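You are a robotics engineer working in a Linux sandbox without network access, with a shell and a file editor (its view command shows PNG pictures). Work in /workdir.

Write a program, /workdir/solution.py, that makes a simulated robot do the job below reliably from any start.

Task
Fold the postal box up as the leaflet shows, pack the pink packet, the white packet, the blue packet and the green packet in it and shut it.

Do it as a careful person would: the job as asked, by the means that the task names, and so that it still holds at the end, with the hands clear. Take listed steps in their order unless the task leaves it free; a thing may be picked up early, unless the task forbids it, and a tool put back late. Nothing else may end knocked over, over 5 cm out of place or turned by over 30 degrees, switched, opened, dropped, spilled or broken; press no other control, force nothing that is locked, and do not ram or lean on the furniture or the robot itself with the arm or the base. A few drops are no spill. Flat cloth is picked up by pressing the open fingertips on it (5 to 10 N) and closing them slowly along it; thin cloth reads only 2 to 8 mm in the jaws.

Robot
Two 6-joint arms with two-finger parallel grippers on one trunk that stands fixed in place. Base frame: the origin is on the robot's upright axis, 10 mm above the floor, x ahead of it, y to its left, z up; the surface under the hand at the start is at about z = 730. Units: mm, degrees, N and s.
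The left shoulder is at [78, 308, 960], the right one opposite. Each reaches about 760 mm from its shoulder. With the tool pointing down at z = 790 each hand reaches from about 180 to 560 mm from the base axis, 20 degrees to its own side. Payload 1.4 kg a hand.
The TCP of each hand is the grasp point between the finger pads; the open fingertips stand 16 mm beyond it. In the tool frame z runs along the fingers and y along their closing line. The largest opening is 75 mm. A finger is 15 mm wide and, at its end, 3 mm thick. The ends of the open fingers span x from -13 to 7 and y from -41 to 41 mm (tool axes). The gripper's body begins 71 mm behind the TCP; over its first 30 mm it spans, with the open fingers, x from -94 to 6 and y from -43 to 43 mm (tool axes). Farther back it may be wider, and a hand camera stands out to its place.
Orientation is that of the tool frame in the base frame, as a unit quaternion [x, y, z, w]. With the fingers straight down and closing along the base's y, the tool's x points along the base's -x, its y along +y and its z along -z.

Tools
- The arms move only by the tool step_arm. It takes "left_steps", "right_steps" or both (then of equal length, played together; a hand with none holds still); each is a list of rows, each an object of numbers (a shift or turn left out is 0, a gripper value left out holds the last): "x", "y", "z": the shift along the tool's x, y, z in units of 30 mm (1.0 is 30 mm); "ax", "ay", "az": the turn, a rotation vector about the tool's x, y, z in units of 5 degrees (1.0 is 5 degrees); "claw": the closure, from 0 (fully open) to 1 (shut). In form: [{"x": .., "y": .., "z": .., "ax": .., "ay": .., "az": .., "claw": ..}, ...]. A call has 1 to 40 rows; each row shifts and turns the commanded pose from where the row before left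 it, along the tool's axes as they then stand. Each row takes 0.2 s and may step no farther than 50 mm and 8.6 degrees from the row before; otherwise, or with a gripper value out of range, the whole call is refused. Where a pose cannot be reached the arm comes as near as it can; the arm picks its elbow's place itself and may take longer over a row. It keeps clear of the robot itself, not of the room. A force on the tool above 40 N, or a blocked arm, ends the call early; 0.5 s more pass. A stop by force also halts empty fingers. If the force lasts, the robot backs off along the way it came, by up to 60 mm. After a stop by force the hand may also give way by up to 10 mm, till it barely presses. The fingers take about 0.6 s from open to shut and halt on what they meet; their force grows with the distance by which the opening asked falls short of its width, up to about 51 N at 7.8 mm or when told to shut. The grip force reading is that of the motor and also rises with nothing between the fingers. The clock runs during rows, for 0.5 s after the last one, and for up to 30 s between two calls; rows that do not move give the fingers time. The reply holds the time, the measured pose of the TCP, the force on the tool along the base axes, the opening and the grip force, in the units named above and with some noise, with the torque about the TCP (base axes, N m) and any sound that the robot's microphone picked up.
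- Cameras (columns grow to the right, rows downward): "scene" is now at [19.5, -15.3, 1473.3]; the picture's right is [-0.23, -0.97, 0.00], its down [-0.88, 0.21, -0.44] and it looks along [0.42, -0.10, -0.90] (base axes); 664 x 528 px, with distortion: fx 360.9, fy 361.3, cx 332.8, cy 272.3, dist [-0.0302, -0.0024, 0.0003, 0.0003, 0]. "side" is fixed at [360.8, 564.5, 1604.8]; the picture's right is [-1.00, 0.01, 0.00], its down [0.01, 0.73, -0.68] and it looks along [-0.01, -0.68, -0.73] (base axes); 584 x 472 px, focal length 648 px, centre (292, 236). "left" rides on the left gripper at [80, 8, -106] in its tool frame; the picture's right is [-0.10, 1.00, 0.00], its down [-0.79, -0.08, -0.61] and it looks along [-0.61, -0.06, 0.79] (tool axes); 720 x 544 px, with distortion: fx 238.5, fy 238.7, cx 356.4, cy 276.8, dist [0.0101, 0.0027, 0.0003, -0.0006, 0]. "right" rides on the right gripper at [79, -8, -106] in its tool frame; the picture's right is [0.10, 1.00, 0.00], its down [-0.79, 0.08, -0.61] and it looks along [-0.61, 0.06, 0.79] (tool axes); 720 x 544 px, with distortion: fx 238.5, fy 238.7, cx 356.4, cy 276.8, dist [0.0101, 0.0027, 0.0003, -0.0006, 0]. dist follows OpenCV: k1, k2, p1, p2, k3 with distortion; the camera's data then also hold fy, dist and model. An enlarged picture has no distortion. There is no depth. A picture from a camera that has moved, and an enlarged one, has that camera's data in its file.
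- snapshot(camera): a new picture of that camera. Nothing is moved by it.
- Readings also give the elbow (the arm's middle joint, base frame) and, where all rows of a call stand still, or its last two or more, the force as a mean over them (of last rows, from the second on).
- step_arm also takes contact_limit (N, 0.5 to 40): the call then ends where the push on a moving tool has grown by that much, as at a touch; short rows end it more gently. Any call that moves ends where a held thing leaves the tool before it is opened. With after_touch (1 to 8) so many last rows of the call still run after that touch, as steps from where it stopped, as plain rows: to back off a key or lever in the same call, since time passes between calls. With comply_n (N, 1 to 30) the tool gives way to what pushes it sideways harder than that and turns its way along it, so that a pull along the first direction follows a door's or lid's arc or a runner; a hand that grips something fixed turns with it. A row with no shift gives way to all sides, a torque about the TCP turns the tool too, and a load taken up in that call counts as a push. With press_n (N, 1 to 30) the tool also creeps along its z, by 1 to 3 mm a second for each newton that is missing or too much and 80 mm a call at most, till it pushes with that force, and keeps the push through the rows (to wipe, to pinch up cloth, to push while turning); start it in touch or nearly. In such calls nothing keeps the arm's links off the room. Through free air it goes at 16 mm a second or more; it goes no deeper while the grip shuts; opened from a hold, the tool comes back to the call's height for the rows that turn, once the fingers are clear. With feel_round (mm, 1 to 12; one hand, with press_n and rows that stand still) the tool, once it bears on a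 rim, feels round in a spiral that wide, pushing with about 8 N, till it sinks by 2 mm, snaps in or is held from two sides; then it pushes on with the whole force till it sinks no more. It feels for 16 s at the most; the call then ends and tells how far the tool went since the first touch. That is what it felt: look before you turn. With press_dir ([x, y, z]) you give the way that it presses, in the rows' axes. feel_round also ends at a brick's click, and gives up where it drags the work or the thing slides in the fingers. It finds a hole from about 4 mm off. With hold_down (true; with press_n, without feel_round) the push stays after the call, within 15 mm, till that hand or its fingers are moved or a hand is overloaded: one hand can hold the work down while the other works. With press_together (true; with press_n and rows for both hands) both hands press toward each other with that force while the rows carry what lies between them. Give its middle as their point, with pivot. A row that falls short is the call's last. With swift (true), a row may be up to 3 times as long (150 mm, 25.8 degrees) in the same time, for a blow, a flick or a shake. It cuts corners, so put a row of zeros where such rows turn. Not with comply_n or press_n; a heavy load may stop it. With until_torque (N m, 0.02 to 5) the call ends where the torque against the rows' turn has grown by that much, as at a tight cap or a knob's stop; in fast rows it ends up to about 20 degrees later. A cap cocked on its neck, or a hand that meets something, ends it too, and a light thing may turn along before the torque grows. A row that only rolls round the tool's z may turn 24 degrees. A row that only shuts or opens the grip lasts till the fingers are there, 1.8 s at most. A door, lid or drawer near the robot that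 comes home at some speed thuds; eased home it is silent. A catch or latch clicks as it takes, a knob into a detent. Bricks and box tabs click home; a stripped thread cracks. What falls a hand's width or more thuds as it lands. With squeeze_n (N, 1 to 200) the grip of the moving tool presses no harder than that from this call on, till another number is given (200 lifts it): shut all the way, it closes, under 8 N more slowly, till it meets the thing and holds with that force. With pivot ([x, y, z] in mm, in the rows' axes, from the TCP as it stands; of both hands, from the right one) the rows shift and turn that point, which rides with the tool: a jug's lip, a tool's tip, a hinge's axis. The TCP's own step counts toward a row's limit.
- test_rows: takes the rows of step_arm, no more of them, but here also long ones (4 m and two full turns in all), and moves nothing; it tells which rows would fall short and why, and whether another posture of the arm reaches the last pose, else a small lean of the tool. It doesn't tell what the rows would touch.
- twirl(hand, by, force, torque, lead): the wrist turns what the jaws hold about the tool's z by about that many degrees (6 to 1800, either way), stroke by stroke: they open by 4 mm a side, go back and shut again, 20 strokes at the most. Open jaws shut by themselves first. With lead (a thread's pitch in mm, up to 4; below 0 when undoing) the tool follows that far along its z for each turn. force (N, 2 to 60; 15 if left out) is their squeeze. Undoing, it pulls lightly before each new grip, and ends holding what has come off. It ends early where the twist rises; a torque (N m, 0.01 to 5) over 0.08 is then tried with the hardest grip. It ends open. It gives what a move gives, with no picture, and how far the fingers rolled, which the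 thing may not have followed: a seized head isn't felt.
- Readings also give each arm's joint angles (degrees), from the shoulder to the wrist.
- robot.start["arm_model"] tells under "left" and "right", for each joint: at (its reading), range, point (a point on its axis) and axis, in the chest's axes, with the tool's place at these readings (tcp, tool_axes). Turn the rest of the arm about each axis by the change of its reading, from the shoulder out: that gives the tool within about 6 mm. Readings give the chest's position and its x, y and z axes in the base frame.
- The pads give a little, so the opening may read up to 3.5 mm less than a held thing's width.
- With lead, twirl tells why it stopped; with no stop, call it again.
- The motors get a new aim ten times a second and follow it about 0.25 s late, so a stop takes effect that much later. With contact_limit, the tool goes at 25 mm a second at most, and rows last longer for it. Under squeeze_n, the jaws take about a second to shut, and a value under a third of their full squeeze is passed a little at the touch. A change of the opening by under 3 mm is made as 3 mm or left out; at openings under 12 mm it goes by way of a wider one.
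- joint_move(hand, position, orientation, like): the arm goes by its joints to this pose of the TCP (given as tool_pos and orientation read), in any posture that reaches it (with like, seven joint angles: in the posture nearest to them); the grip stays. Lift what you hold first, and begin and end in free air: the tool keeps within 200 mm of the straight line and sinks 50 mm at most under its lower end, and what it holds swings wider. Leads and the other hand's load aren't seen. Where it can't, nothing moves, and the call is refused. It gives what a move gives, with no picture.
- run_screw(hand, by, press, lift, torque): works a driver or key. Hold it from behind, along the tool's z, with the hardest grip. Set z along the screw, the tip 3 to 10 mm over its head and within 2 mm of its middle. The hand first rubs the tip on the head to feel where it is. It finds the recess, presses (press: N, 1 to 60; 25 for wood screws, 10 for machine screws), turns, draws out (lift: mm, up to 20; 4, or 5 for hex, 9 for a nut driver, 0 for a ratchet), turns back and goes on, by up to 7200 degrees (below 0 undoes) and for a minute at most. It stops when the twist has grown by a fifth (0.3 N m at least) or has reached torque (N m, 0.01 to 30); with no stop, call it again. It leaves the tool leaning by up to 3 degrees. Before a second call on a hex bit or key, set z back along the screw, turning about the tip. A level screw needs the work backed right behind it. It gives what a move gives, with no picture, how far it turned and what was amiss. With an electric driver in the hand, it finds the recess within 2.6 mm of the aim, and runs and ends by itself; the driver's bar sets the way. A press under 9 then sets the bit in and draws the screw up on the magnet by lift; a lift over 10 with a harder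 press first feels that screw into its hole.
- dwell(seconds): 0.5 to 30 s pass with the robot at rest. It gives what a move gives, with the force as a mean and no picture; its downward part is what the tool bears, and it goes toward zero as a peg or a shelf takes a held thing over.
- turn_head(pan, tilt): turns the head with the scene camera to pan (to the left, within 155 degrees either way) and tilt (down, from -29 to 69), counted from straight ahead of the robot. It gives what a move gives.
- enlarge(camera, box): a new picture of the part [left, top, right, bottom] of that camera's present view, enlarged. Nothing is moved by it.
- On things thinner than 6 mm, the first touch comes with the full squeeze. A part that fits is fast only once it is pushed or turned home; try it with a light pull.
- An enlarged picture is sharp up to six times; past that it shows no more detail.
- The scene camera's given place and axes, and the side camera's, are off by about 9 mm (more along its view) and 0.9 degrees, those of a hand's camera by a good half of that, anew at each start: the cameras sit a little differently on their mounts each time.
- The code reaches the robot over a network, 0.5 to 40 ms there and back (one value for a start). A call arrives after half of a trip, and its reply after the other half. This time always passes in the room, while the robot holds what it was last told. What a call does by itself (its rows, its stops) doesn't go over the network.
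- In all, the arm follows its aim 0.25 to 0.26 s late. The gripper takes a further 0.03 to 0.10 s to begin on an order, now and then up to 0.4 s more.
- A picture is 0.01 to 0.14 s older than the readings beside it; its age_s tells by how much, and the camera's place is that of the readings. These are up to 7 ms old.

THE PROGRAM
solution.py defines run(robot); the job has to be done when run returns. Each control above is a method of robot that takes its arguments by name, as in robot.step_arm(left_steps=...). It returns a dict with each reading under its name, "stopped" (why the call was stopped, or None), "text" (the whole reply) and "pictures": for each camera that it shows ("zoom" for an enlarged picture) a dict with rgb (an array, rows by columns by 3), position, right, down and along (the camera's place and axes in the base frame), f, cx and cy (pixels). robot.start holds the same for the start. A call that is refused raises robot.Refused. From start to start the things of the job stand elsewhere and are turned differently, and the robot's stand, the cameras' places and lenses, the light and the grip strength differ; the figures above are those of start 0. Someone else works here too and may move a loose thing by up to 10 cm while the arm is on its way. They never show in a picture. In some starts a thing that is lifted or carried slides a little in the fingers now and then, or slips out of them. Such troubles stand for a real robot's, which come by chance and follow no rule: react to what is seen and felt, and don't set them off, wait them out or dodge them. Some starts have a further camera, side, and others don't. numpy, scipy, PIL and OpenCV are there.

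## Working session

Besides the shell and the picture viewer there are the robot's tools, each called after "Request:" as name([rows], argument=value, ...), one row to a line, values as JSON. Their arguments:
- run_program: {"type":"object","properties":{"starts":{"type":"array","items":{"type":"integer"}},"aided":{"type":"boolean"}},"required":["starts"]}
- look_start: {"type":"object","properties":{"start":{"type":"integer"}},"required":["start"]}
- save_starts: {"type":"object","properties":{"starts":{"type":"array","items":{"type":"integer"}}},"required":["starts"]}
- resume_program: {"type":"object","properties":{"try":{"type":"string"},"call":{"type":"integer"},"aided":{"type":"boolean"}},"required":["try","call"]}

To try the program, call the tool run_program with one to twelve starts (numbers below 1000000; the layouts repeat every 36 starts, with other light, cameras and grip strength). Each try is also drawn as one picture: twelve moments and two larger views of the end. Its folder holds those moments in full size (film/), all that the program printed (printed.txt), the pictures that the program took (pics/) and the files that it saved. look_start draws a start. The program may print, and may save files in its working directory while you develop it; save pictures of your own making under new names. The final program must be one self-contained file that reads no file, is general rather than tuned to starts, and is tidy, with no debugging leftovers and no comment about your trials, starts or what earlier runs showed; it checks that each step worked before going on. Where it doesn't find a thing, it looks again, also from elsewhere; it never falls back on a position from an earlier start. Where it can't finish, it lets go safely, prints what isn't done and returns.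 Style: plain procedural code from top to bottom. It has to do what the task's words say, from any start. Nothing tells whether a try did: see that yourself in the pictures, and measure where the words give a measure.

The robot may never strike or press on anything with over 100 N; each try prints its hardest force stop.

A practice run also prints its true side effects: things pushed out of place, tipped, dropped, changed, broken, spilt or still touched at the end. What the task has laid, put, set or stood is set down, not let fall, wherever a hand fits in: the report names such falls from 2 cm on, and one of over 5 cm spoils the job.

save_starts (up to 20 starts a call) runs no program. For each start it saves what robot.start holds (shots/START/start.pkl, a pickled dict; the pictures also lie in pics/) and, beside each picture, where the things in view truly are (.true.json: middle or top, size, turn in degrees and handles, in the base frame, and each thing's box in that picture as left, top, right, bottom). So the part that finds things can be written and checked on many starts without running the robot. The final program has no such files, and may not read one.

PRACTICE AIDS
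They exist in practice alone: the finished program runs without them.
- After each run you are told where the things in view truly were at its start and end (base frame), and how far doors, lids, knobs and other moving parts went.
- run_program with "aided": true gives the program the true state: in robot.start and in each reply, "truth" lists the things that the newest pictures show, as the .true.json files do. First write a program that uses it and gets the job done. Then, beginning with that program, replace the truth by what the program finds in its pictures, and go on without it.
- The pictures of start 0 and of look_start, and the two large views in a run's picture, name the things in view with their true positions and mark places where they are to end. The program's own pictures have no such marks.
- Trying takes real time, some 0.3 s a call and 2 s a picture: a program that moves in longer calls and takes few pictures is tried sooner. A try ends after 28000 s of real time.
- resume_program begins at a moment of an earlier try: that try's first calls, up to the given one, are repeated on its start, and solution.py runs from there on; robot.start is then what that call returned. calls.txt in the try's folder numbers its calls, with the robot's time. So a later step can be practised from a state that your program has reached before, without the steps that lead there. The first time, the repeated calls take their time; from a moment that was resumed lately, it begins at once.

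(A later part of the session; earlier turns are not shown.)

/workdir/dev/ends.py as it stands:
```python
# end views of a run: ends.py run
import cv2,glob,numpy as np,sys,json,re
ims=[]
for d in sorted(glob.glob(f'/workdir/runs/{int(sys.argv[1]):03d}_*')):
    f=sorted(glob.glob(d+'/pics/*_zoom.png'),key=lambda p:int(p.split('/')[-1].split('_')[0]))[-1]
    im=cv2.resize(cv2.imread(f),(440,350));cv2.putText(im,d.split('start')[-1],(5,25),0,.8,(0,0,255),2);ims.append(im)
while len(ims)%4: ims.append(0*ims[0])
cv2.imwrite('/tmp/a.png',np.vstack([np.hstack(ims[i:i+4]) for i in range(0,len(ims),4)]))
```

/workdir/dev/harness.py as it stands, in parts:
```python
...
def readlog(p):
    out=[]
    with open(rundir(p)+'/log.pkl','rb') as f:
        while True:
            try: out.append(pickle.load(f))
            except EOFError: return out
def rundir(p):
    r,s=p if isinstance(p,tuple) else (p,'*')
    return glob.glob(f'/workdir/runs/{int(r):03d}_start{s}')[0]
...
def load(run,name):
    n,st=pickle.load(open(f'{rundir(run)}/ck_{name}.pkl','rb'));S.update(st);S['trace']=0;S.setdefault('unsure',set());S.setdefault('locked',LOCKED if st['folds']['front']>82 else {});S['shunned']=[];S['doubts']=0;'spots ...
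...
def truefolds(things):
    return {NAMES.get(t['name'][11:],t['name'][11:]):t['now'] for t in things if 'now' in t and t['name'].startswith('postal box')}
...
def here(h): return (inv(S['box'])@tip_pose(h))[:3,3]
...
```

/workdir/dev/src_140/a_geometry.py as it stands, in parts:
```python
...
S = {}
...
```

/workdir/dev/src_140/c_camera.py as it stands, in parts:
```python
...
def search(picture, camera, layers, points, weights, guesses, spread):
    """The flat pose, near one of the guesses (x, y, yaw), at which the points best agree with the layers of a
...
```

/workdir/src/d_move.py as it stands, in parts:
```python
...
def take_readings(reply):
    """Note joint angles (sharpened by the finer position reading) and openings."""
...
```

```bash
cd /workdir; python3 dev/ends.py 140; tail -25 runs/140_start394/calls.txt | cut -c1-260; ls runs/140_start394 runs/140_start394/pics | tail -12; grep -n -i "force\|stop" runs/140_start384/calls.txt | cut -c1-300 | head -20; cat dev/rebuild.py; cat dev/harness.py
```

```text
401 792.0 s step_arm
402 793.1 s step_arm
403 796.2 s step_arm
404 797.3 s step_arm
405 799.2 s step_arm
406 804.4 s step_arm
407 806.9 s step_arm
408 806.9 s enlarge
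409 818.2 s step_arm
410 819.8 s step_arm
411 821.1 s step_arm
412 822.2 s step_arm
413 823.3 s step_arm
414 828.7 s step_arm
415 829.4 s joint_move
416 830.4 s step_arm
417 831.1 s joint_move
418 831.8 s step_arm
419 832.9 s step_arm
420 835.2 s step_arm
421 840.6 s step_arm
422 841.7 s step_arm
423 843.8 s step_arm
424 844.6 s joint_move
425 849.3 s step_arm
376_zoom.json
376_zoom.png
399_zoom.json
399_zoom.png
421_zoom.json
421_zoom.png
422_scene.json
422_scene.png
431_zoom.json
431_zoom.png
456_zoom.json
456_zoom.png
# rebuild.py run start: makes ck_cal.pkl of an unaided try from its saved pictures (needs save_starts)
exec(open('/workdir/dev/harness.py').read())
import json
d=rundir((sys.argv[1],sys.argv[2]));start=pickle.load(open(f'/workdir/shots/{sys.argv[2]}/start.pkl','rb'))
F=sorted(glob.glob(d+'/pics/*.png'),key=lambda p:int(p.split('/')[-1].split('_')[0]));F=[f for f in F if '/000_' not in f]
def pic(f): return {**json.load(open(f[:-3]+'json')),'rgb':cv2.imread(f)[...,::-1].copy()}
class Fake:
    Refused=RuntimeError;start=start;n=0
    def turn_head(s,**k): pass
    def snapshot(s,camera): f=F.pop(0);assert camera in f,f;return {'pictures':{camera:pic(f)}}
    def enlarge(s,**k): return s.snapshot('zoom')
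def follow(hand,path,**k): S['q'][hand]=S['want'][hand]=path[-1];return True
def calibrate(hand,attempt):
    sights=[]
    while hand in F[0]:
        picture=pic(F.pop(0));q=arm_joints(hand,inv(foot(hand))@stated_pose(picture)@inv(S['mount'][hand]))
        _,traced=fit_view(picture,inv(hand_camera(hand,q))@S['box'])
        if len(traced[0])>=70:
            sights.append((q,picture,traced,pose_stack(S['box'],S['folds'])))
            if fit_arm(hand,sights)>.55+.15*attempt and len(sights)>1:
                sights=min((sights[:i]+sights[i+1:] for i in range(len(sights))),key=partial(fit_arm,hand));fit_arm(hand,sights)
    print(hand,len(sights),round(fit_arm(hand,sights),2));return len(sights)>=6
def look_at_packets(): pass
start.pop('truth',0);survey(Fake())
things=json.load(open(f'/workdir/shots/{sys.argv[2]}/pics/000_scene.true.json'));things=things['things'] if isinstance(things,dict) else things
c,yaw,_=truebox(things);S['T']=S['box']@inv(flat_pose(*c[:2],yaw))
pickle.dump((0,{k:v for k,v in S.items() if k!='robot'}),open(d+'/ck_cal.pkl','wb'));print(flat_numbers(S['T']))
# dev harness: loads src/*.py into one namespace, logs calls, checkpoints state
import glob,pickle,os,sys,time,copy
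import numpy as np
np.set_printoptions(precision=1,suppress=True,linewidth=200)
for _f in sorted(glob.glob('/workdir/src/[a-z]_*.py')): exec(compile(open(_f).read(),_f,'exec'))
_out=[None]
def log(*a):
    a=[round(float(x),1) if isinstance(x,(float,np.floating)) else x for x in a]
    if _out[0]: print(f"[{S['robot'].n}]",*a,file=_out[0],flush=True)
    else: print(*a)
class Log:
    def __init__(s,robot,n=0):
        s.r=robot;s.start=robot.start;s.Refused=robot.Refused;s.n=n;s.truth=robot.start.get('truth');s.folds={};s.box=None
        s.f=open('log.pkl','wb');pickle.dump((n,'start',{},robot.start),s.f)
    def __getattr__(s,n):
        def f(**k):
            s.n+=1
            r=getattr(s.r,n)(**k);pickle.dump((s.n,n,k,r),s.f);s.f.flush();s.truth=r.get('truth')
            s.folds.update(truefolds(s.truth or []));s.box=truebox(s.truth or []) or s.box
            for l in r['text'].split('\n'):
                if 'sound' in l or 'click' in l or 'heard' in l or 'short' in l: log('TEXT',l)
            return r
        return f
def readlog(p):
    out=[]
    with open(rundir(p)+'/log.pkl','rb') as f:
        while True:
            try: out.append(pickle.load(f))
            except EOFError: return out
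def rundir(p):
    r,s=p if isinstance(p,tuple) else (p,'*')
    return glob.glob(f'/workdir/runs/{int(r):03d}_start{s}')[0]
def checkpoint(name):
    pickle.dump((S['robot'].n,{k:v for k,v in S.items() if k!='robot'}),open(f'ck_{name}.pkl','wb'));log('CHECKPOINT',name)
def load(run,name):
    n,st=pickle.load(open(f'{rundir(run)}/ck_{name}.pkl','rb'));S.update(st);S['trace']=0;S.setdefault('unsure',set());S.setdefault('locked',LOCKED if st['folds']['front']>82 else {});S['shunned']=[];S['doubts']=0;'spots' in st or 'clear' not in st or mkspots();S.setdefault('seen',dict(S['folds']));S.setdefault('pictures',pickle.load(open('/workdir/shots/25/start.pkl','rb'))['pictures']);return n
def begin(robot,run=None,name=None):
    _out[0]=open('o.txt','w')
    n=load(run,name) if run else 0
    S['robot']=Log(robot,n)
    return S['robot']
NAMES={'front wall':'front','wall top':'top','inner wall':'inner','back wall':'back','lid flap':'flap','left lid wing':'left wing','right lid wing':'right wing'}
def truefolds(things):
    return {NAMES.get(t['name'][11:],t['name'][11:]):t['now'] for t in things if 'now' in t and t['name'].startswith('postal box')}
def truebox(things):
    t=[t for t in things if t['name']=='postal box']
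    return (t[0]['centre'],t[0]['yaw']-90,t[0]['tilt']) if t else None
def zoom(at,half=110):
    pic=S['scene_picture'];x,y=to_pixels(pic,carry(inv(S['scene']),at)).astype(int).tolist()
    return S['robot'].enlarge(camera='scene',box=[x-half,y-int(half*.79),x+half,y+int(half*.79)])
def tell(msg='',cam=None):
    r=S['robot'].snapshot(camera=cam) if cam else zoom(carry(S['box'],[-30,0,40]),130)
    log(msg,truebox(r['truth']),sf(truefolds(r['truth'])))
    return r
DOWN=turn(1,180)
def ori(heading,lean,side=0,roll=0):
    # box frame; fingers lean toward heading by lean; roll 0: camera side faces heading
    return turn(2,heading)@turn(1,-lean)@turn(0,side)@turn(0,180)@turn(2,roll)
def at(p,R): return S['box']@shift(np.array(p,float))@R
def here(h): return (inv(S['box'])@tip_pose(h))[:3,3]
def jm(h,q):
    if np.shape(q)==(4,4): q=tip_joints(h,q)
    assert joint_room(q)>-8,q
    a=S['want'][h];n=int(np.abs(q-a).max()/6)+1
    follow(h,np.linspace(a,q,n+1)[1:])
def st(h,m=''): log(m,h,'tip',here(h),'want',(inv(S['box'])@tip_pose(h,S['want'][h]))[:3,3],'dq',S['q'][h]-S['want'][h],'F',S['box'][:3,:3].T@S['reply'][h+'_ft_force'],S['width'][h],S['reply'][h+'_finger_force'])
PARK=np.array([-45,10,80,80,90,0.])
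def bf(*f): return S['box'][:3,:3]@f
def sync(r):
    c,yaw,_=truebox(r['truth']);S['box']=flat_pose(c[0],c[1],yaw)
def truth_state(things):
    S.setdefault('folds',{n:0. for n in CREASES});S.setdefault('packets',{});S.setdefault('obstacles',[])
    S['folds'].update(truefolds(things))
    if truebox(things): c,yaw,_=truebox(things);S['box']=flat_pose(c[0],c[1],yaw)
    for t in things:
        if t['name']=='packet':
            n=min(PACKETS,key=lambda n:norm(np.sort(PACKETS[n])-np.sort(t['size'])));S['packets'][n]=flat_pose(*t['centre'][:2],t['yaw'])
def true_leaflet(t):
    F=flat_pose(*t['centre'][:2],t['yaw'])
    if F[:2,1]@F[:2,3]<0: F=F@turn(2,180)
    return [(F@shift(0,-96,0)@turn(0,60)@shift(0,152,-60),(210,152,60))]
def see(msg=''):
    r=tell(msg);truth_state(r['truth'])
def sidez(half=120,at=(0,0,40)):
    x,y=to_pixels(S['side_picture'],carry(inv(S['side'])@S['box'],at)).astype(int).tolist()
    return S['robot'].enlarge(camera='side',box=[max(x-half,0),max(0,y-int(half*.8)),min(x+half,583),min(471,y+int(half*.8))])
def felt(h):
    q=S['q'][h];J=np.array([force_lead(h,q[None],f)[0] for f in np.eye(3)]).T
    w=1/np.array([.3,.8,.7,.5,.5,.5])
    return S['box'][:3,:3].T@np.linalg.lstsq(J*w[:,None],(aimed_joints(h)-q)*w,rcond=None)[0]
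def trace(move,i):
    if S.get('trace'):
        h=move['hand'];t=S['robot'].truth or [];f=truefolds(t);b=truebox(t)
        R=lambda v:' '.join(f'{x:.0f}' for x in v)
        log(i,' '.join(f"{short(k)} {v[i]:.0f}/{f.get(k,np.nan):.0f}" for k,v in move['folds'].items()),' '.join(f'{short(k)} {f.get(k,np.nan):.0f}' for k in S.get('watch',())),'| err',R(here(h)-move['tips'][i][:3,3]),'| F',R(felt(h)),'w',R([S['width'][h],S['reply'][h+'_finger_force']]),'| box',R(flat_numbers(inv(S['box'])@S['T']@flat_pose(*b[0][:2],b[1]))) if b else '',b and b[2])
def short(k): return ''.join(w[0] for w in k.split()).upper() if ' ' in k else k
def sf(f): return ' '.join(f'{short(k)} {f[k]:.0f}' for k in CREASES if abs(f.get(k,0))>.6)
def seeall(msg=''):
    for p,h in (((100,0,30),70),((-100,0,30),70),((-115,0,10),25),((-250,0,30),70)):
        try: truth_state(sidez(h,p)['truth'])
        except Exception as e: pass
    log(msg,flat_numbers(S['box']),sf(S['folds']))
def spantrace(move,roll,width):
    if S.get('trace'):
        h=move['hand'];t=S['robot'].truth or [];f=truefolds(t);b=truebox(t)
        R=lambda v:' '.join(f'{x:.0f}' for x in v)
        T=inv(S['box']@move['bearing'])@tip_pose(h)@inv(move['lie'])@shift(0,-S['width'][h]/2,0)
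        log(' '.join(f"{short(k)} {f.get(k,np.nan):.0f}" for k in list(move['folds'])+list(S.get('watch',()))),'| roll',R([roll,unmotion(T)[3]]),'at',R(T[:3,3]),'| F',R(move['bearing'][:3,:3].T@felt(h)),'w',R([width,S['width'][h],S['reply'][h+'_finger_force']]),'| box',R(flat_numbers(inv(S['box'])@S['T']@flat_pose(*b[0][:2],b[1]))) if b else '')
def why(moves,holds=None):
    from collections import Counter
    for h in SIDE:
        ms=within_reach(h,moves,240);ok=with_room(ms);c=Counter()
        for m in ms[:60]:
            balls=robot_balls(h,m['path'],m['widths']);near=balls[...,4:,:];out=[]
            g={k:block_gaps(near,*b) for k,b in work_blocks(S['box']@m.get('boxes',EYE),m.get('folds')).items()};g['table']=near[...,2]-near[...,3]
            for k,x in g.items():
                out.append((1.5*x[:,:BODY-4].min()-3,k+' body'))
                if k not in m['touch']: out.append((3*x[:,BODY-4:].min()-3,k+' finger'))
            for k,b in zip(('plate','mast','leaflet'),trunk_blocks()+S['obstacles']): out.append((block_gaps(near,*b).min()-8,k))
            if min(out)[0]<12: c[min(out)[1]]+=1
        log('why',h,'reach',len(ms),'top',ms and round(ms[0]['score']),'room',len(ok),'best',ok and round(max(m['score']+m['spare'] for m in ok)),dict(c),'holds',holds and len(with_room(within_reach(OTHER[h],holds,300))))
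def dry(s,name='end'): S.update(pickle.load(open(f'/tmp/dry/{s}/ck_{name}.pkl','rb'))[1])
def seeback():
    # back fold from the lid's true middle
    for p in ((-230,0,50),(-130,0,130)):
        t=sidez(40,p)['truth'];truth_state(t)
        for x in t:
            if x['name']=='postal box lid':
                c=carry(inv(S['box']),np.array(x['centre'])-(0,0,S['table_z']));a=np.arange(-5,110,.5)
                P=(crease_frame('lid',{'back':a})@(0,86.5,0,1))[:,:3];S['folds']['back']=a[norm(P-c,axis=1).argmin()];log('back',S['folds']['back'],'lid',S['folds']['lid']);return
def history(run,*names):
    last=None
    for n,c,k,r in readlog(run):
        f=truefolds(r.get('truth') or []);v=tuple(round(f[x]) if x in f else None for x in names)
        if v!=last and any(x is not None for x in v): print(n,c[:4],''.join(x[0] for x in k if x.endswith('_steps')),*['-' if x is None else x for x in v],end=' | ');last=v
    print()
def rejoin(robot,run,name,call):
    # resume at a moment without a checkpoint
    robot=begin(robot,run,name);robot.n=call
    if robot.start['truth']:
        take_readings(robot.start);S['want']=dict(S['q']);S['aim']={h:read_tcp(robot.start,h) for h in SIDE};S['unsure']=set(SIDE)
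    seeall();park(*SIDE);return robot
def towto(*p):
    tow(choose(tow_moves(['front','left side','right side'],between(EYE,inv(S['box'])@flat_pose(*p),40,10))));park(*SIDE);see()

def gather(names):
    box=S['robot'].box
    return dict(S['robot'].folds),box and S.get('T',EYE)@flat_pose(*box[0][:2],box[1])
def true_look(picture,moved,more):
    if S['robot'].start.get('truth') is None: S['tl']=({},None,moved);return
    got,box=gather(moved);S['tl']=(got,box,moved)
    with open('looks.pkl','ab') as f: pickle.dump(dict(n=S['robot'].n,picture=picture,more=more,moved=moved,scene=S['scene'],box=S['box'],folds=dict(S['folds']),packets=dict(S['packets']),true=got,truebox=box),f)
    if S.get('cheat',0): S['folds'].update({k:v for k,v in got.items() if k in moved or abs(v-S['folds'][k])>3})
def after_look(agreement,share):
    got,box,moved=S.pop('tl')
    pickle.dump((S['robot'].n,{k:v for k,v in S.items() if k!='robot'}),open(f'ck_{S["robot"].n}.pkl','wb'))
    log('look',flat_numbers(S['box']).round(),'err',box is not None and flat_numbers(inv(box)@S['box']),f'{agreement:.2f} {share:.2f}',' '.join(f"{short(k)} {S['folds'][k]:.0f}/{got.get(k,np.nan):.0f}" for k in CREASES if k in moved or abs(got.get(k,np.nan)-S['folds'][k])>4))

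def job(robot,run=None,name=None,first=0,last=99):
    # steps: 0 sides, 1-4 ears, 5 front, 6 parts, 7 back, 8-11 pack, 12 lid
    robot=begin(robot,run,name);t=time.time()
    try:
        if not run: survey(robot);checkpoint('cal')
        for i,(w,f) in enumerate(list_steps()):
            if first<=i<=last: S['shunned']=[];f();checkpoint(f's{i}');log('DONE',i,w,round(time.time()-t))
    except (GiveUp,robot.Refused) as e: log('GIVEUP',e);checkpoint('end')
def rep(m,h):
    if S.get('trace'): log(m,S['width'][h],'z',here(h)[2],'tilt',round(np.degrees(np.arcsin(-(inv(S['box'])@tip_pose(h))[0,2]))),'F',felt(h).round(),*[S['robot'].folds.get(k) for k in ('front','top','inner')],S['clicks'],S["robot"].box and S["robot"].box[2])
def mkspots():
    q=S['q'];S['q']=dict.fromkeys(SIDE,PARKED);spots = MAP[(S["table"] > 50) & (S["clear"] > 49) & (MAP[..., 0] > 230)]
    S["spots"] = spots[sight_gaps(S.get("scene",shift(20,-15,740)), spots, BODY) > 12];S['q']=q;return spots
def pickup(robot,run,call,folds={}):
    # resume an unaided try (after rebuild.py) at a moment with parked arms
    robot=begin(robot,run,'cal');robot.n=call
    r=robot.dwell(seconds=.5);take_readings(r);S['want']=dict(S['q']);S['aim']={h:read_tcp(r,h) for h in SIDE};S['unsure']=set(SIDE)
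    for h in SIDE: settle(h)
    S['folds'].update(folds)
    for b in ([150,100,520,400],[230,180,400,320],[330,180,520,330],[200,250,400,400],[330,250,520,400]):
        t=robot.enlarge(camera='scene',box=b)['truth'];S['folds'].update(truefolds(t))
        for x in t:
            if x['name']=='packet': S['packets'][min(PACKETS,key=lambda n:norm(np.sort(PACKETS[n])-np.sort(x['size'])))]=S['T']@flat_pose(*x['centre'][:2],x['yaw'])
    S['box']=gather([])[1];S['folds']={k:max(v,0) for k,v in S['folds'].items()};S['seen']=dict(S['folds']);S['locked']=LOCKED if S['folds']['front']>82 else {}
    log('pickup',flat_numbers(S['box']),sf(S['folds']));look();return robot
```

View /tmp/a.png

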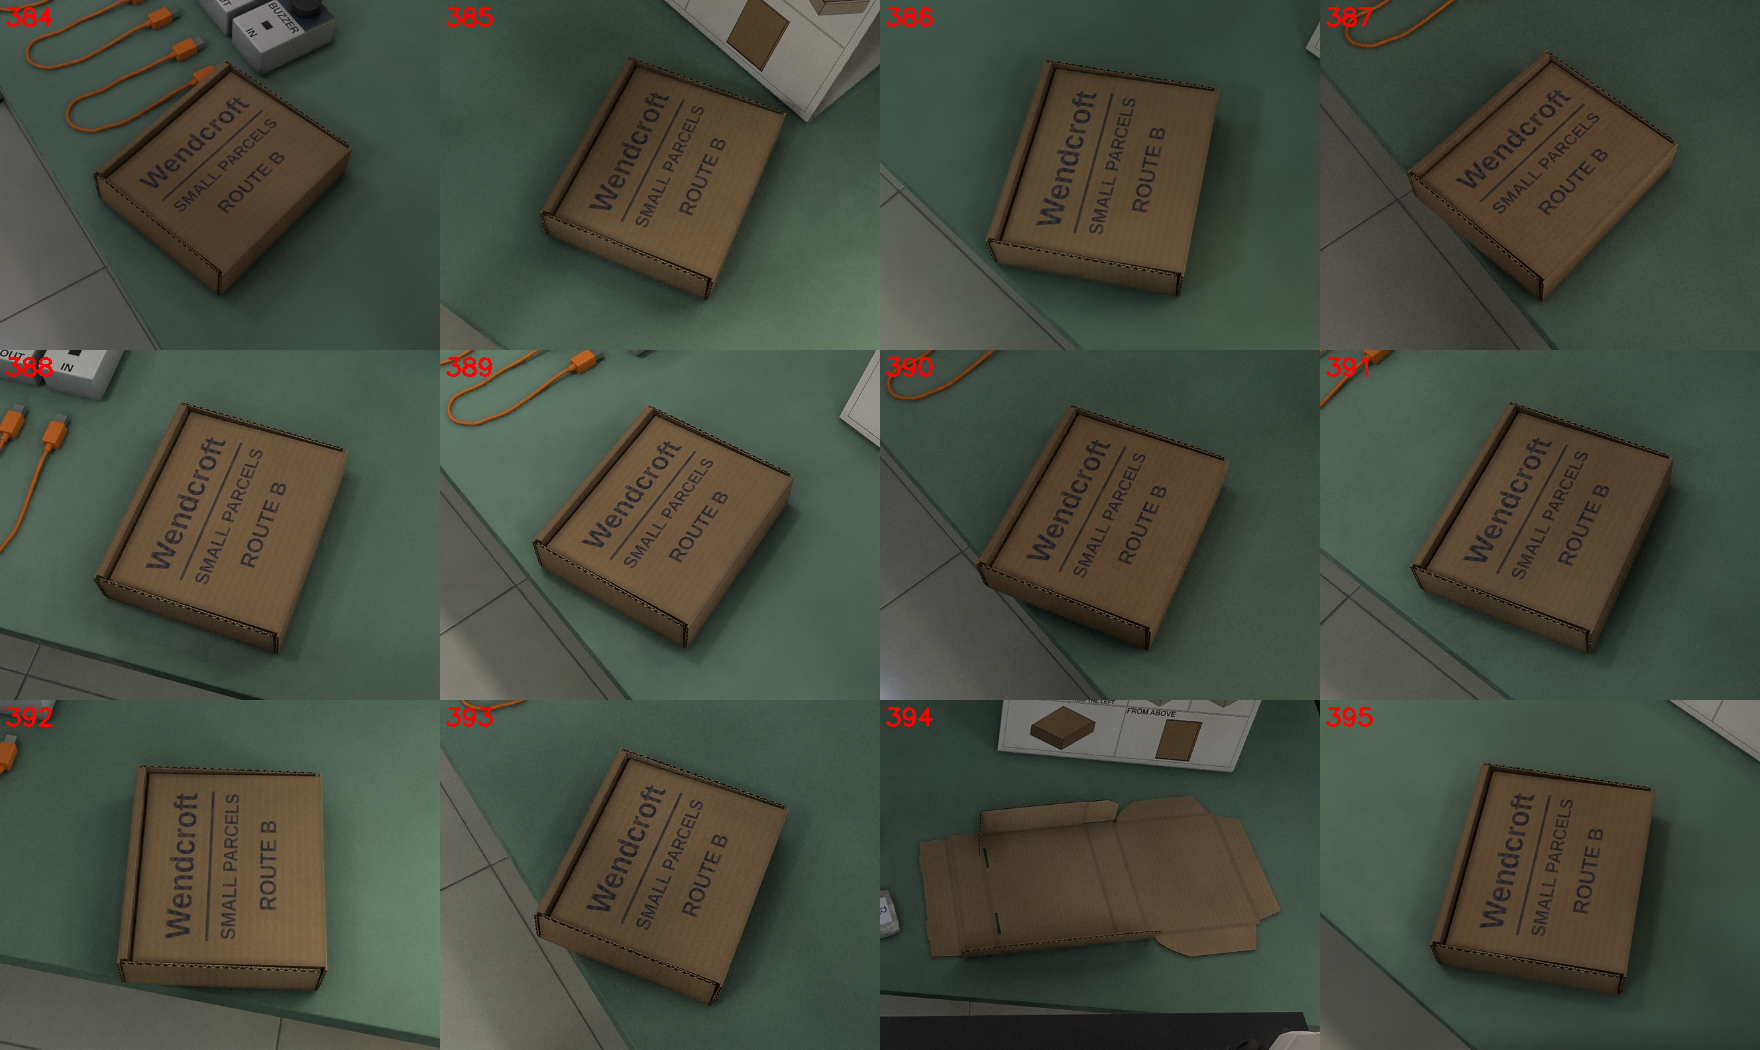

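View /workdir/runs/140_start394/film.png

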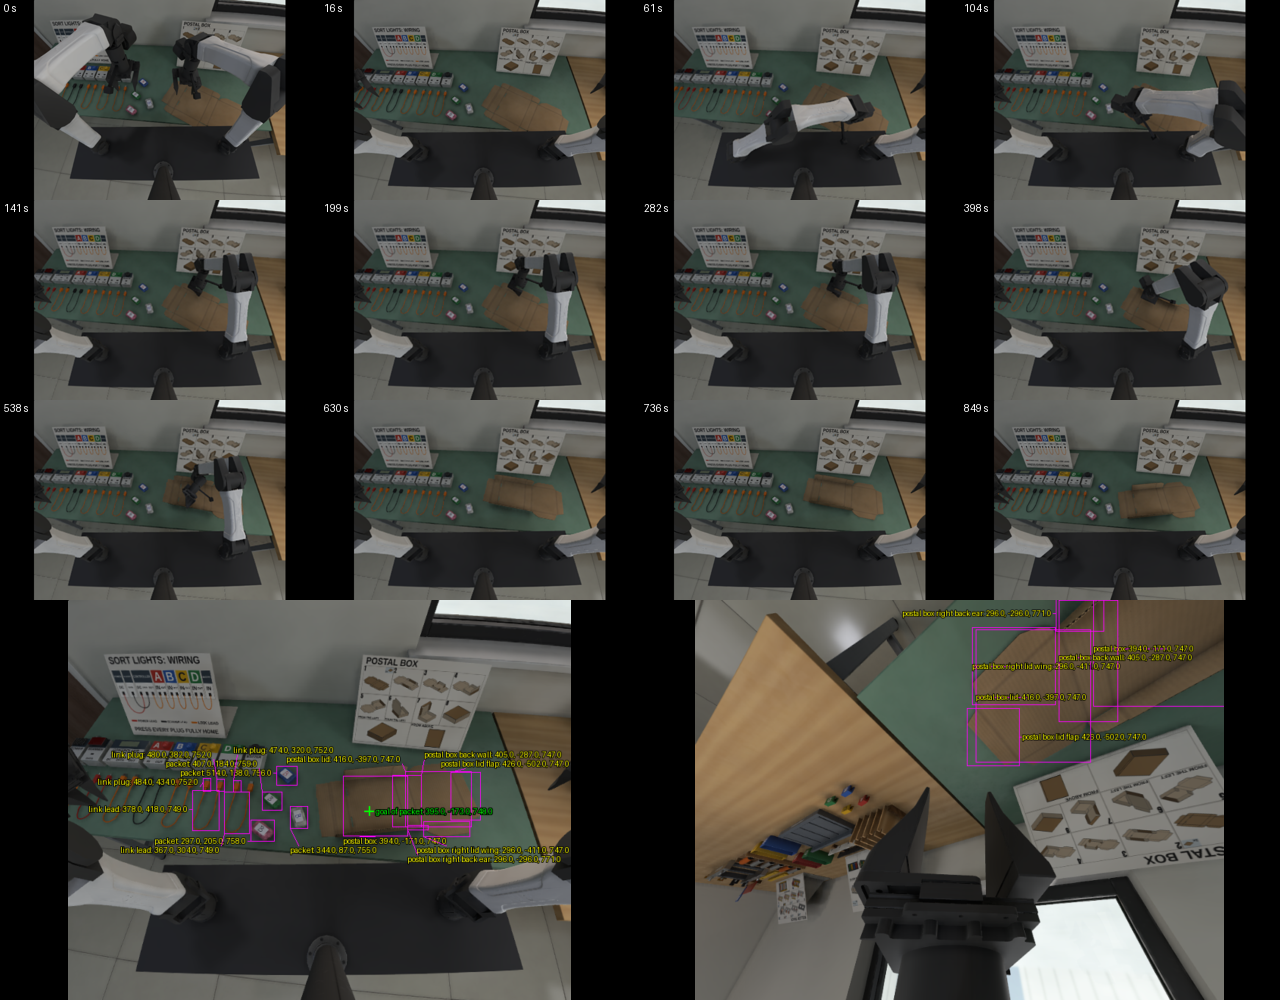

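```bash
cd /workdir; ls runs/140_start384; for s in 384 386 390 392; do echo == $s; grep -v step_arm runs/140_start$s/calls.txt | awk '$1>85{printf "%s%s ", $1, substr($4,1,1)}'; echo; done; cat dev/lastz.py; head -c 600 runs/140_start384/printed.txt
```

```text
calls.txt
film
film.png
pics
printed.txt
solution.py
== 384
87e 88s 104e 123e 141e 159e 179e 195d 200e 201s 204s 213s 216s 226s 229s 238s 241s 249s 259e 276e 297e 317e 339e 357d 362e 380d 385e 386s 396e 423e 447e 471e 496e 520e 521s 530e 554e 563e 564s 573e 591e 609e 635e 660e 717j 719j 721e 722s 725s 733s 743e 759e 776e 794e 812e 832e 833s 841e 857e 874e 890e 891s 894s 902s 910e 927e 945e 965e 985e 1007e 1023e 1042e 1064e 1083e 1103e 1123e 1139e 1161e 1187e 1188s 1197e 1221e 1222e 1223s 1225s 1226s 1228s 1229s 1233s 1243e 1244s 1246s 1247s 1249s 1250s 1252e 1253s 1255s 1256s 1258s 1259s 1263s 1273e 1274s 1276s 1277s 1279s 1280s 1282e 1283s 1284s 1286s 1287s 1289s 1290s 1300e 1303s 1313e 1314s 1315e 1316s 1319s 1329e 1330s 1331s 1339e 1401e 1410e 
== 386
87d 88s 90e 91s 109e 125j 127e 144j 146e 166j 168e 184e 200d 205e 221d 226e 242d 247e 248s 250j 258e 275e 293e 311e 331e 347d 352e 353s 362e 387e 388s 397e 421e 446e 470e 471s 480e 505e 514e 532e 533s 542e 568e 594e 640j 642j 644e 645s 654e 672e 690e 710e 711s 714s 722s 725s 733s 742e 760e 778e 796e 816e 836e 854e 873e 891e 909e 929e 955e 978e 979e 980s 983s 993e 994s 995e 996s 999s 1007e 1008s 1009e 1010s 1011s 1020e 1023s 1034e 1035s 1036e 1037s 1040s 1042e 1043s 1045s 1047e 1048s 1050s 1062e 1063s 1065s 1077e 1078s 1081s 1089e 1090s 1093s 1103e 1104s 1163e 1172e 
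== 390
101e 119e 137e 157e 173d 178e 196e 214e 232e 252e 253s 262e 273e 282e 291e 307d 312e 328d 333e 349d 354e 355s 358s 367s 370s 381s 390e 415e 438e 463e 464s 467s 476s 485e 510e 528e 553e 579e 626e 663j 690j 692j 694e 710e 729e 747e 767e 787e 804e 822e 842e 862e 882e 883s 892e 909e 927e 945e 965e 985e 1011e 1012s 1021e 1045e 1046e 1047s 1050s 1062e 1063s 1064e 1065s 1068s 1078e 1079s 1080e 1081s 1084s 1086e 1087s 1089s 1100e 1101s 1102e 1103s 1106s 1115e 1116s 1119s 1127e 1128s 1191e 1200e 
== 392
99e 115e 131e 149e 167e 185e 186s 204e 205s 223e 224s 242e 243s 261e 281e 282s 285s 294s 303e 320d 324j 326e 342d 347e 363d 368e 384e 400j 402e 418d 423e 439j 441e 456j 458e 476d 481e 499e 517e 537e 557e 573d 578e 584j 603e 604s 613e 638e 663e 664s 673e 697e 715e 740e 741s 744s 752s 761e 788e 840j 842j 844e 862e 880e 900e 901s 911e 926e 945e 963e 981e 1001e 1017e 1035e 1053e 1071e 1091e 1113e 1133e 1159e 1182e 1183e 1184s 1187s 1197e 1198s 1199e 1200s 1203s 1213e 1214s 1215e 1216s 1219s 1227e 1228s 1229e 1230s 1233s 1242e 1243s 1304e 1313e 
# last zooms: lastz.py run start n [skip]
import cv2,glob,numpy as np,sys
d=f'/workdir/runs/{int(sys.argv[1]):03d}_start{sys.argv[2]}';n=int(sys.argv[3]);k=int(sys.argv[4]) if sys.argv[4:] else 0
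F=sorted(glob.glob(d+'/pics/*_zoom.png'),key=lambda p:int(p.split('/')[-1].split('_')[0]));F=F[len(F)-n-k:len(F)-k];ims=[]
for f in F:
    im=cv2.imread(f);im=cv2.resize(im,(560,445));cv2.putText(im,f.split('/')[-1][:4],(5,25),0,.8,(0,0,255),2);ims.append(im)
while len(ims)%3: ims.append(0*ims[0])
cv2.imwrite('/tmp/a.png',np.vstack([np.hstack(ims[i:i+3]) for i in range(0,len(ims),3)]))
The box is folded, packed and shut.
```

Request:
save_starts(starts=[394,384])

```text
shots/394: start.pkl, pics/000_scene.true.json, pics/000_right.true.json, pics/000_left.true.json, pics/000_side.true.json
shots/384: start.pkl, pics/000_scene.true.json, pics/000_right.true.json, pics/000_left.true.json, pics/000_side.true.json
```

```bash
cd /workdir; md5sum solution.py; diff -rq src dev/src_140; ls runs/140_start384/pics/*.png | sed 's/.*\///' | sort -n | tail -50 | tr '\n' ' '; sed -n '661,722p' runs/140_start384/calls.txt | awk '{printf "%s:%.1f%s ", $1, $2-t, substr($4,1,1); t=$2}'; cd dev; python3 rebuild.py 140 384; python3 rebuild.py 140 394
```

```text
5439c9c554ae2ca648b7f6b740aed943  solution.py
1251_zoom.png 1252_scene.png 1261_zoom.png 1285_zoom.png 1286_zoom.png 1287_scene.png 1289_left.png 1290_scene.png 1292_left.png 1293_scene.png 1297_right.png 1307_zoom.png 1308_scene.png 1310_left.png 1311_scene.png 1313_left.png 1314_scene.png 1316_zoom.png 1317_scene.png 1319_left.png 1320_scene.png 1322_left.png 1323_scene.png 1327_right.png 1337_zoom.png 1338_scene.png 1340_left.png 1341_scene.png 1343_left.png 1344_scene.png 1346_zoom.png 1347_scene.png 1348_scene.png 1350_left.png 1351_scene.png 1353_left.png 1354_scene.png 1364_zoom.png 1367_right.png 1377_zoom.png 1378_scene.png 1379_zoom.png 1380_scene.png 1383_right.png 1393_zoom.png 1394_scene.png 1395_scene.png 1403_zoom.png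 1465_zoom.png 1475_zoom.png 661:1439.3s 662:1.5s 663:1.3s 664:1.2s 665:0.9s 666:5.5s 667:1.7s 668:1.1s 669:1.1s 670:1.2s 671:1.1s 672:1.1s 673:1.2s 674:1.1s 675:1.1s 676:1.3s 677:1.1s 678:1.1s 679:1.1s 680:1.2s 681:1.1s 682:1.5s 683:0.7s 684:1.3s 685:1.7s 686:1.6s 687:1.1s 688:1.2s 689:1.1s 690:1.4s 691:2.3s 692:2.1s 693:1.9s 694:1.1s 695:1.2s 696:1.1s 697:0.9s 698:2.3s 699:2.1s 700:2.2s 701:2.1s 702:1.3s 703:1.2s 704:0.9s 705:1.1s 706:2.3s 707:2.6s 708:2.2s 709:2.1s 710:1.4s 711:1.2s 712:1.1s 713:1.3s 714:3.6s 715:1.1s 716:1.9s 717:0.8j 718:4.2s 719:0.7j 720:3.2s 721:0.0e 722:22.5s blank 47.8
leaflet [ 288.9 -440.  -145.1] 102.5
leaflet [ 289.3 -441.2 -144.8] 112.5
left 10 0.25
right 10 0.28
moved [ 0.3 -0.2  0.1]
[-3.9  8.4  0. ]
blank 76.4
leaflet [ 639.8 -323.9  -97.6] 134.9
left 11 0.31
right 11 0.27
moved [-0.4 -1.2 -0.1]
[-2.2 -0.   0.1]
```

```bash
cd /workdir; python3 - <<'EOF'
import cv2,numpy as np
d='runs/140_start384/pics/'
F='1251_zoom 1286_zoom 1287_scene 1289_left 1308_scene 1338_scene 1354_scene 1364_zoom 1378_scene 1394_scene 1403_zoom 1465_zoom'.split()
ims=[]
for f in F:
    im=cv2.imread(d+f+'.png')
    if 'scene' in f: im=im[110:350,200:500]
    im=cv2.resize(im,(420,334));im=np.uint8(255*(im/255)**.7);cv2.putText(im,f,(5,22),0,.6,(0,0,255),2);ims.append(im)
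cv2.imwrite('/tmp/a.png',np.vstack([np.hstack(ims[i:i+4]) for i in range(0,12,4)]))
EOF
```

```text
(no output)
```

View /tmp/a.png

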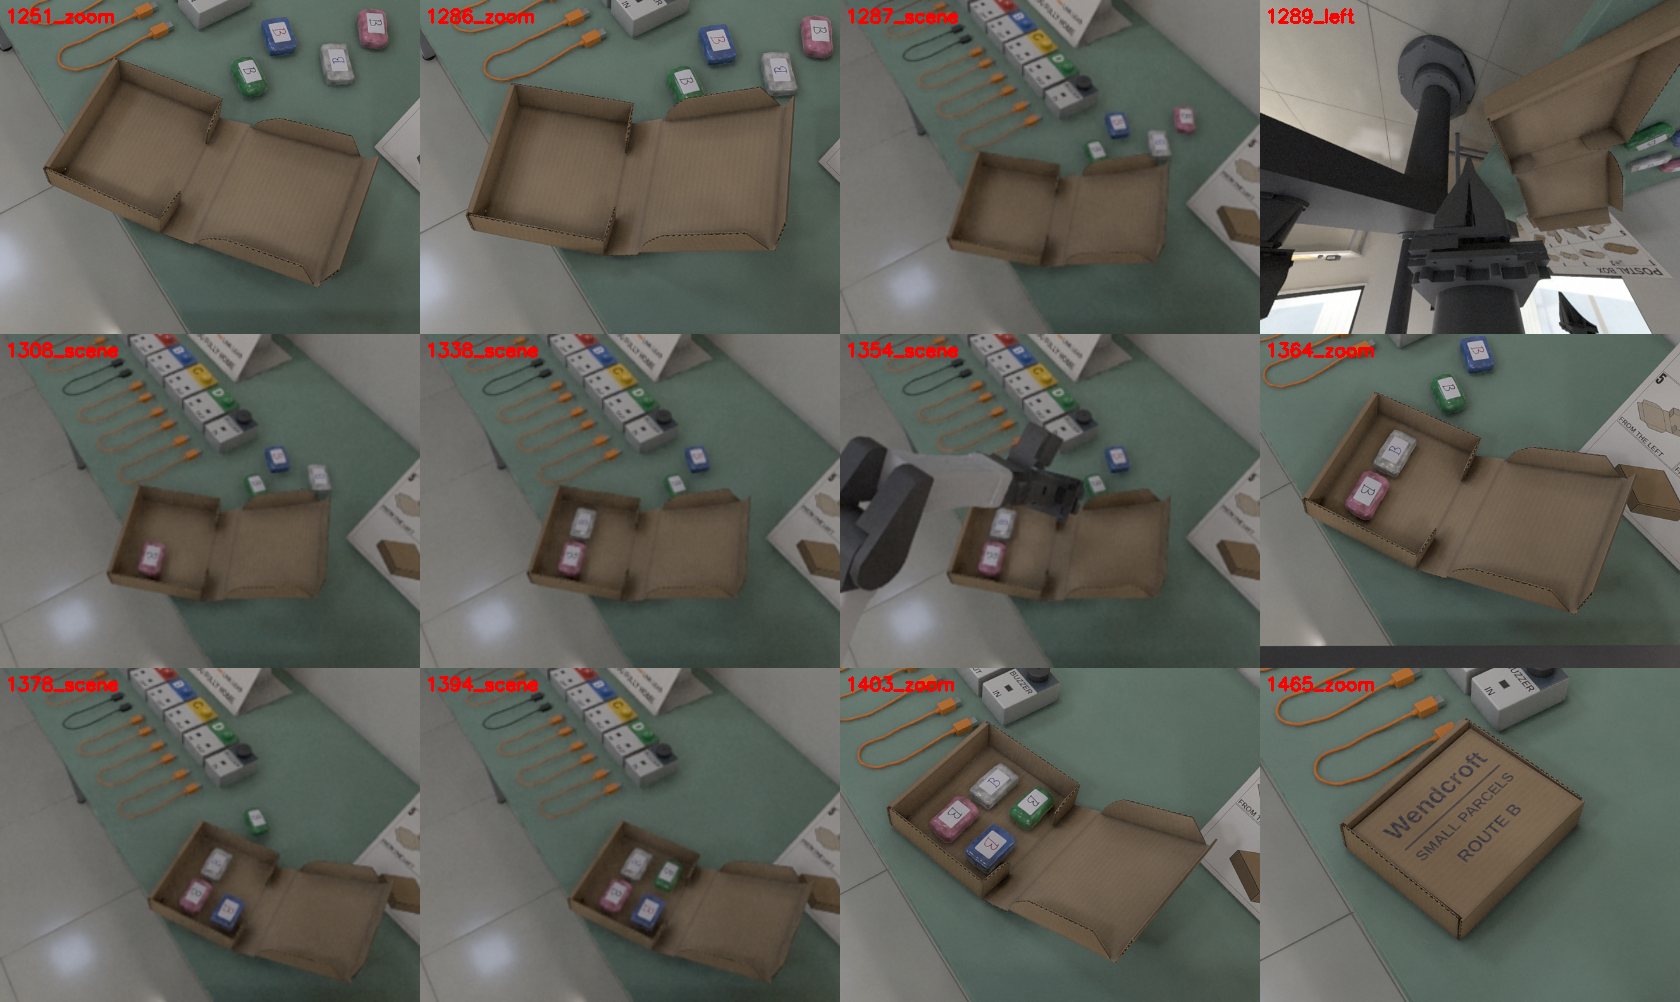

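```bash
cd /workdir; cat dev/an | head -40; for r in 098 108 109 110 112 113 114 139; do n=$(ls -d runs/${r}_* 2>/dev/null | wc -l); echo "run $r n=$n: $(dev/an $r 2>/dev/null | grep -o 'F[0-9]*@[0-9]*\|meet@[0-9]*\|GIVEUP.\{0,40\}' | tr '\n' ' ')"; done
```

```text
#!/usr/bin/env python3
# anomalies per start: dev/an run
import sys,glob,re
from collections import Counter
for d in sorted(glob.glob(f'/workdir/runs/{int(sys.argv[1]):03d}_start*')):
    o=open(d+'/o.txt').read();out=[]
    for i,part in enumerate(re.split(r'DONE \d+.*\n',o)):
        c=Counter();x=[]
        for l in part.split('\n'):
            w=l.split()
            if len(w)<2: continue
            n=w[0][1:-1]
            if w[1] in('lift','nip','push','lead','roll','shut','tow','aside','draw','fetch','grip','rail','seat'): c[w[1]]+=1
            if w[1]=='tow' and 'None' in l: x.append('towNONE@'+n)
            if w[1]=='grip' and not 35<float(w[-1])<52: x.append(f'grip{w[-1]}@{n}')
            if w[1]=='put' and not 35<float(w[3])<52 and not x[-1:]==[] and not x[-1].startswith('grip'): x.append(f'lost@{n}')
            if w[1]=='way' and 'False' in l: x.append('noway@'+n)
            if w[1]=='STOPPED' and 'left the tool' not in l and 'short by 0.0' not in l: x.append(('F'+re.search(r'at (\d+) N',l)[1] if 'force' in l else 'meet' if 'meet' in l else 'block' if 'block' in l else 'reach')+'@'+n)
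            if w[1]=='TEXT' and 'thud' in l: x.append('THUD@'+n)
            if w[1]=='place' and float(l.split(']')[2].split()[0])<0 and i!=8: x.append('place'+l.split(']')[2].split()[0]+'@'+n)
            if w[1]=='look':
                e=re.search(r'err (\[.*?\]|False) (\S+) (\S+) ?(.*)',l);v=[abs(float(t)) for t in e[1].strip('[]').split()] if e[1]!='False' else [0]
                if max(v)>3.5: x.append(f'ERR{max(v):.0f}@{n}')
                if float(e[2])<.7: x.append(f'low{e[2]}@{n}')
                for k,a,b in re.findall(r'(\w+) (-?\d+)/(-?\d+)',e[4]):
                    if abs(int(a)-int(b))>15 and k not in('top','inner'): x.append(f'{k}{a}/{b}@{n}')
        if c or x: out.append(f'{i}:'+''.join(f'{k[:2]}{v}' for k,v in c.items())+(' '+' '.join(x[:8]) if x else ''))
    print(d[14:].replace('_start',' '),'OK' if 'DONE 9' in o else o.strip().split('\n')[-2][:70],'|',' '.join(out))
run 098 n=2: GIVEUP the right wing does not stay up | 0:li6 F40@249 
run 108 n=8: GIVEUP the arms find no room for the next step F42@829 GIVEUP the front wall's tabs do not lock | 0:l F40@113 F40@232 GIVEUP the left front ear does not stay in | 0 F40@231 
run 109 n=10: meet@569 F40@593 F40@601 F53@554 F40@628 F40@643 F40@120 GIVEUP the right arm finds no free way | 0:li3 GIVEUP the right arm finds no free way | 0:li1 F40@171 F141@663 GIVEUP the arms find no room for the next step 
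run 110 n=12: GIVEUP the arms find no room for the next step F40@339 GIVEUP the arms find no room for the next step F58@563 meet@673 meet@674 meet@683 meet@684 meet@693 meet@694 meet@703 F40@148 F40@134 F40@244 F40@386 F40@235 
run 112 n=12: F40@992 F40@1005 F40@185 meet@704 meet@705 meet@714 meet@725 meet@726 GIVEUP the lid does not stay shut | 0:li6ni6 1 meet@545 F40@111 GIVEUP the front wall's tabs do not lock | 0:l F40@468 F51@685 F45@893 
run 113 n=1: 
run 114 n=1: F47@691 
run 139 n=12: F40@482 meet@537 F40@232 
```

```bash
cd /workdir; grep -H "STOPPED.*force" runs/{109,110,112,114,139}_*/o.txt | grep -v "at 40 N" | cut -c1-200; grep -H "meet" runs/{110,112,139}_*/o.txt | grep STOPPED | cut -c1-330 | awk 'NR%5==1'; cat dev/t_pk.py | head -20; grep -n "def bear_through" -A38 src/h_fold.py | grep -n "trace\|log"
```

```text
runs/109_start114/o.txt:[554] STOPPED stopped in row 5 (left hand): the force on the tool passed its limit at 53 N (the readings are from after the stop); the commanded pose is now the measured one
runs/109_start176/o.txt:[663] STOPPED stopped in row 3 (left hand): the force on the tool passed its limit at 141 N (the readings are from after the stop); the commanded pose is now the measured one
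runs/110_start177/o.txt:[563] STOPPED stopped in row 9 (left hand): the force on the tool passed its limit at 58 N (the readings are from after the stop); the commanded pose is now the measured one
runs/112_start5/o.txt:[685] STOPPED stopped in row 7 (left hand): the force on the tool passed its limit at 51 N (the readings are from after the stop); the commanded pose is now the measured one
runs/112_start5/o.txt:[893] STOPPED stopped in row 8 (left hand): the force on the tool passed its limit at 45 N (the readings are from after the stop); the commanded pose is now the measured one
runs/114_start5/o.txt:[691] STOPPED stopped in row 7 (left hand): the force on the tool passed its limit at 47 N (the readings are from after the stop); the commanded pose is now the measured one
runs/110_start177/o.txt:[673] STOPPED out of reach, approached as far as the arm can: row 5 (row 5: the arm would meet the robot's body; short by 20.0 mm and 5.0
runs/110_start177/o.txt:[694] STOPPED out of reach, approached as far as the arm can: row 1 (row 1: the arm would meet the robot's body; short by 17.0 mm and 5.0
runs/112_start177/o.txt:[725] STOPPED out of reach, approached as far as the arm can: row 5 (row 5: the arm would meet the robot's body; short by 13.0 mm and 3.0
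exec(open('/workdir/dev/harness.py').read())
def tp(things):
    out={}
    for t in things or []:
        if t['name']=='packet': out[min(PACKETS,key=lambda n:norm(np.sort(PACKETS[n])-np.sort(t['size'])))]=(S['T']@flat_pose(*t['centre'][:2],t['yaw']),t['centre'][2])
    return out
if __name__=='__main__':
  for d in sorted(glob.glob(f'/workdir/runs/{sys.argv[1]}')):
    r=tuple(d.split('/')[-1].split('_start'));load(r,'cal');P={}
    th={int(l.split()[0][1:-1]):l.split()[2] for l in open(d+'/o.txt') if ' there ' in l}
    scene=None
    for n,c,k,rep_ in readlog(r):
        P.update(tp(rep_.get('truth')))
        if 'left_tool_pos' in rep_: take_readings(rep_)
        if c=='snapshot' and k['camera']=='scene': scene=rep_['pictures']['scene']
        if n in th:
            name=th[n];h=k['camera'];pic=rep_['pictures'][h]
            a,sa=search_packet(pic,camera_pose(h),colour_maps(pic),name);b,sb=search_packet(scene,S['scene'],colour_maps(scene),name)
            away=flat_pose(0.,0.,np.degrees(np.arctan2(*(P[name][0]-foot(h))[1::-1,3])))
            e=lambda m:np.r_[away[:2,:2].T@(m-P[name][0])[:2,3],(flat_numbers(inv(P[name][0])@m)[2]+90)%180-90].round()
30:293-        trace(move, i)
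38:301-    log("push", move["hand"], move["score"])
```

```bash
cd /workdir/dev; cat > q_.py <<'EOF'
from t_pk import *
for r,n0,n1 in (((109,176),659,664),((109,114),551,555),((110,177),561,564),((112,5),683,686),((139,374),479,483)):
    cks=sorted(int(re.search(r'ck_(\d+)',f)[1]) for f in glob.glob(rundir(r)+'/ck_[0-9]*.pkl'))
    load(r,max(c for c in cks if c<n0));print(r,[l.strip()[:30] for l in open(rundir(r)+'/o.txt') if l[1:].split(']')[0].isdigit() and n0-25<int(l[1:].split(']')[0])<n1][:5])
    for n,c,k,rp in readlog(r):
        if n0<=n<=n1 and 'left_tool_pos' in rp:
            take_readings(rp);h=[x[:-6] for x in k if x.endswith('_steps')]
            if not h: continue
            h=h[0];f=truefolds(rp.get('truth') or [])
            print(' ',n,h,len(k[h+'_steps']),here(h).round(),'F',(S['box'][:3,:3].T@rp[h+'_ft_force']).round(),'w',S['width'][h],[f.get(x) for x in('front','top','inner')],(rp['stopped'] or '')[:18])
EOF
python3 q_.py
```

```text
Traceback (most recent call last):
  File "/workdir/dev/q_.py", line 4, in <module>
    load(r,max(c for c in cks if c<n0));print(r,[l.strip()[:30] for l in open(rundir(r)+'/o.txt') if l[1:].split(']')[0].isdigit() and n0-25<int(l[1:].split(']')[0])<n1][:5])
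           ~~~^^^^^^^^^^^^^^^^^^^^^^^^
ValueError: max() iterable argument is empty
```

```bash
cd /workdir; df -h . | tail -1; for r in 109_start176 109_start114 110_start177 112_start5 114_start5 139_start374; do echo "$r: $(ls runs/$r | grep -v 'ck_[0-9]' | tr '\n' ' ') numbered: $(ls runs/$r | grep -c 'ck_[0-9]')"; done; for x in 109_start176:663 109_start114:554 110_start177:563 112_start5:685 139_start374:482; do grep -B2 -A1 "^\[${x#*:}\] STOPPED" runs/${x%:*}/o.txt | cut -c1-110; echo; done
```

```text
/dev/vda        252G   28G   54G  34% /
109_start176: calls.txt film.png o.txt printed.txt solution.py  numbered: 0
109_start114: calls.txt ck_s10.pkl ck_s11.pkl ck_s12.pkl ck_s2.pkl ck_s3.pkl ck_s5.pkl ck_s6.pkl ck_s7.pkl ck_s8.pkl ck_s9.pkl film.png o.txt printed.txt solution.py  numbered: 21
110_start177: calls.txt film.png o.txt printed.txt solution.py  numbered: 0
112_start5: calls.txt ck_cal.pkl ck_end.pkl ck_s0.pkl ck_s1.pkl ck_s2.pkl ck_s3.pkl ck_s4.pkl film film.png log.pkl looks.pkl o.txt pics printed.txt solution.py  numbered: 30
114_start5: calls.txt film film.png log.pkl looks.pkl o.txt pics printed.txt solution.py  numbered: 1
139_start374: calls.txt ck_cal.pkl ck_s0.pkl ck_s1.pkl ck_s2.pkl ck_s3.pkl ck_s4.pkl ck_s5.pkl ck_s6.pkl ck_s7.pkl ck_s8.pkl ck_s9.pkl film film.png log.pkl looks.pkl o.txt pics printed.txt solution.py  numbered: 58
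[641] look [ 388. -186.   48.] err [ 0.7 -0.  -0. ] 0.94 1.00 front 31/27 inner 21/24
[641] roll left 40.0
[663] STOPPED stopped in row 3 (left hand): the force on the tool passed its limit at 141 N (the readings are 
[666] STOPPED stopped in row 3 (left hand): the held thing left the tool; the commanded pose is now the measur

[543] STOPPED stopped in row 3 (left hand): the held thing left the tool; the commanded pose is now the measur
[550] STOPPED stopped in row 2 (left hand): the held thing left the tool; the commanded pose is now the measur
[554] STOPPED stopped in row 5 (left hand): the force on the tool passed its limit at 53 N (the readings are f
[554] seat 15.8 8.7 69.9

[561] STOPPED stopped in row 7 (left hand): the held thing left the tool; the commanded pose is now the measur
[563] TEXT heard: click, click
[563] STOPPED stopped in row 9 (left hand): the force on the tool passed its limit at 58 N (the readings are f
[563] seat 16.2 8.2 80.1

[656] look [445. -76.  54.] err [-0.3  0.1  0.5] 0.99 1.00 front 46/51 top 58/34 inner 49/72 RFE 92/81 LFE 93/
[656] roll left 34.8
[685] STOPPED stopped in row 7 (left hand): the force on the tool passed its limit at 51 N (the readings are f
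[685] seat 15.9 8.0 53.1

[473] look [372. -66.  65.] err [-0.6  0.4 -0. ] 0.95 1.00 inner 14/14
[473] push left 30.4
[482] STOPPED stopped in row 3 (left hand): the force on the tool passed its limit at 40 N (the readings are f
[486] settle False 0.1
```

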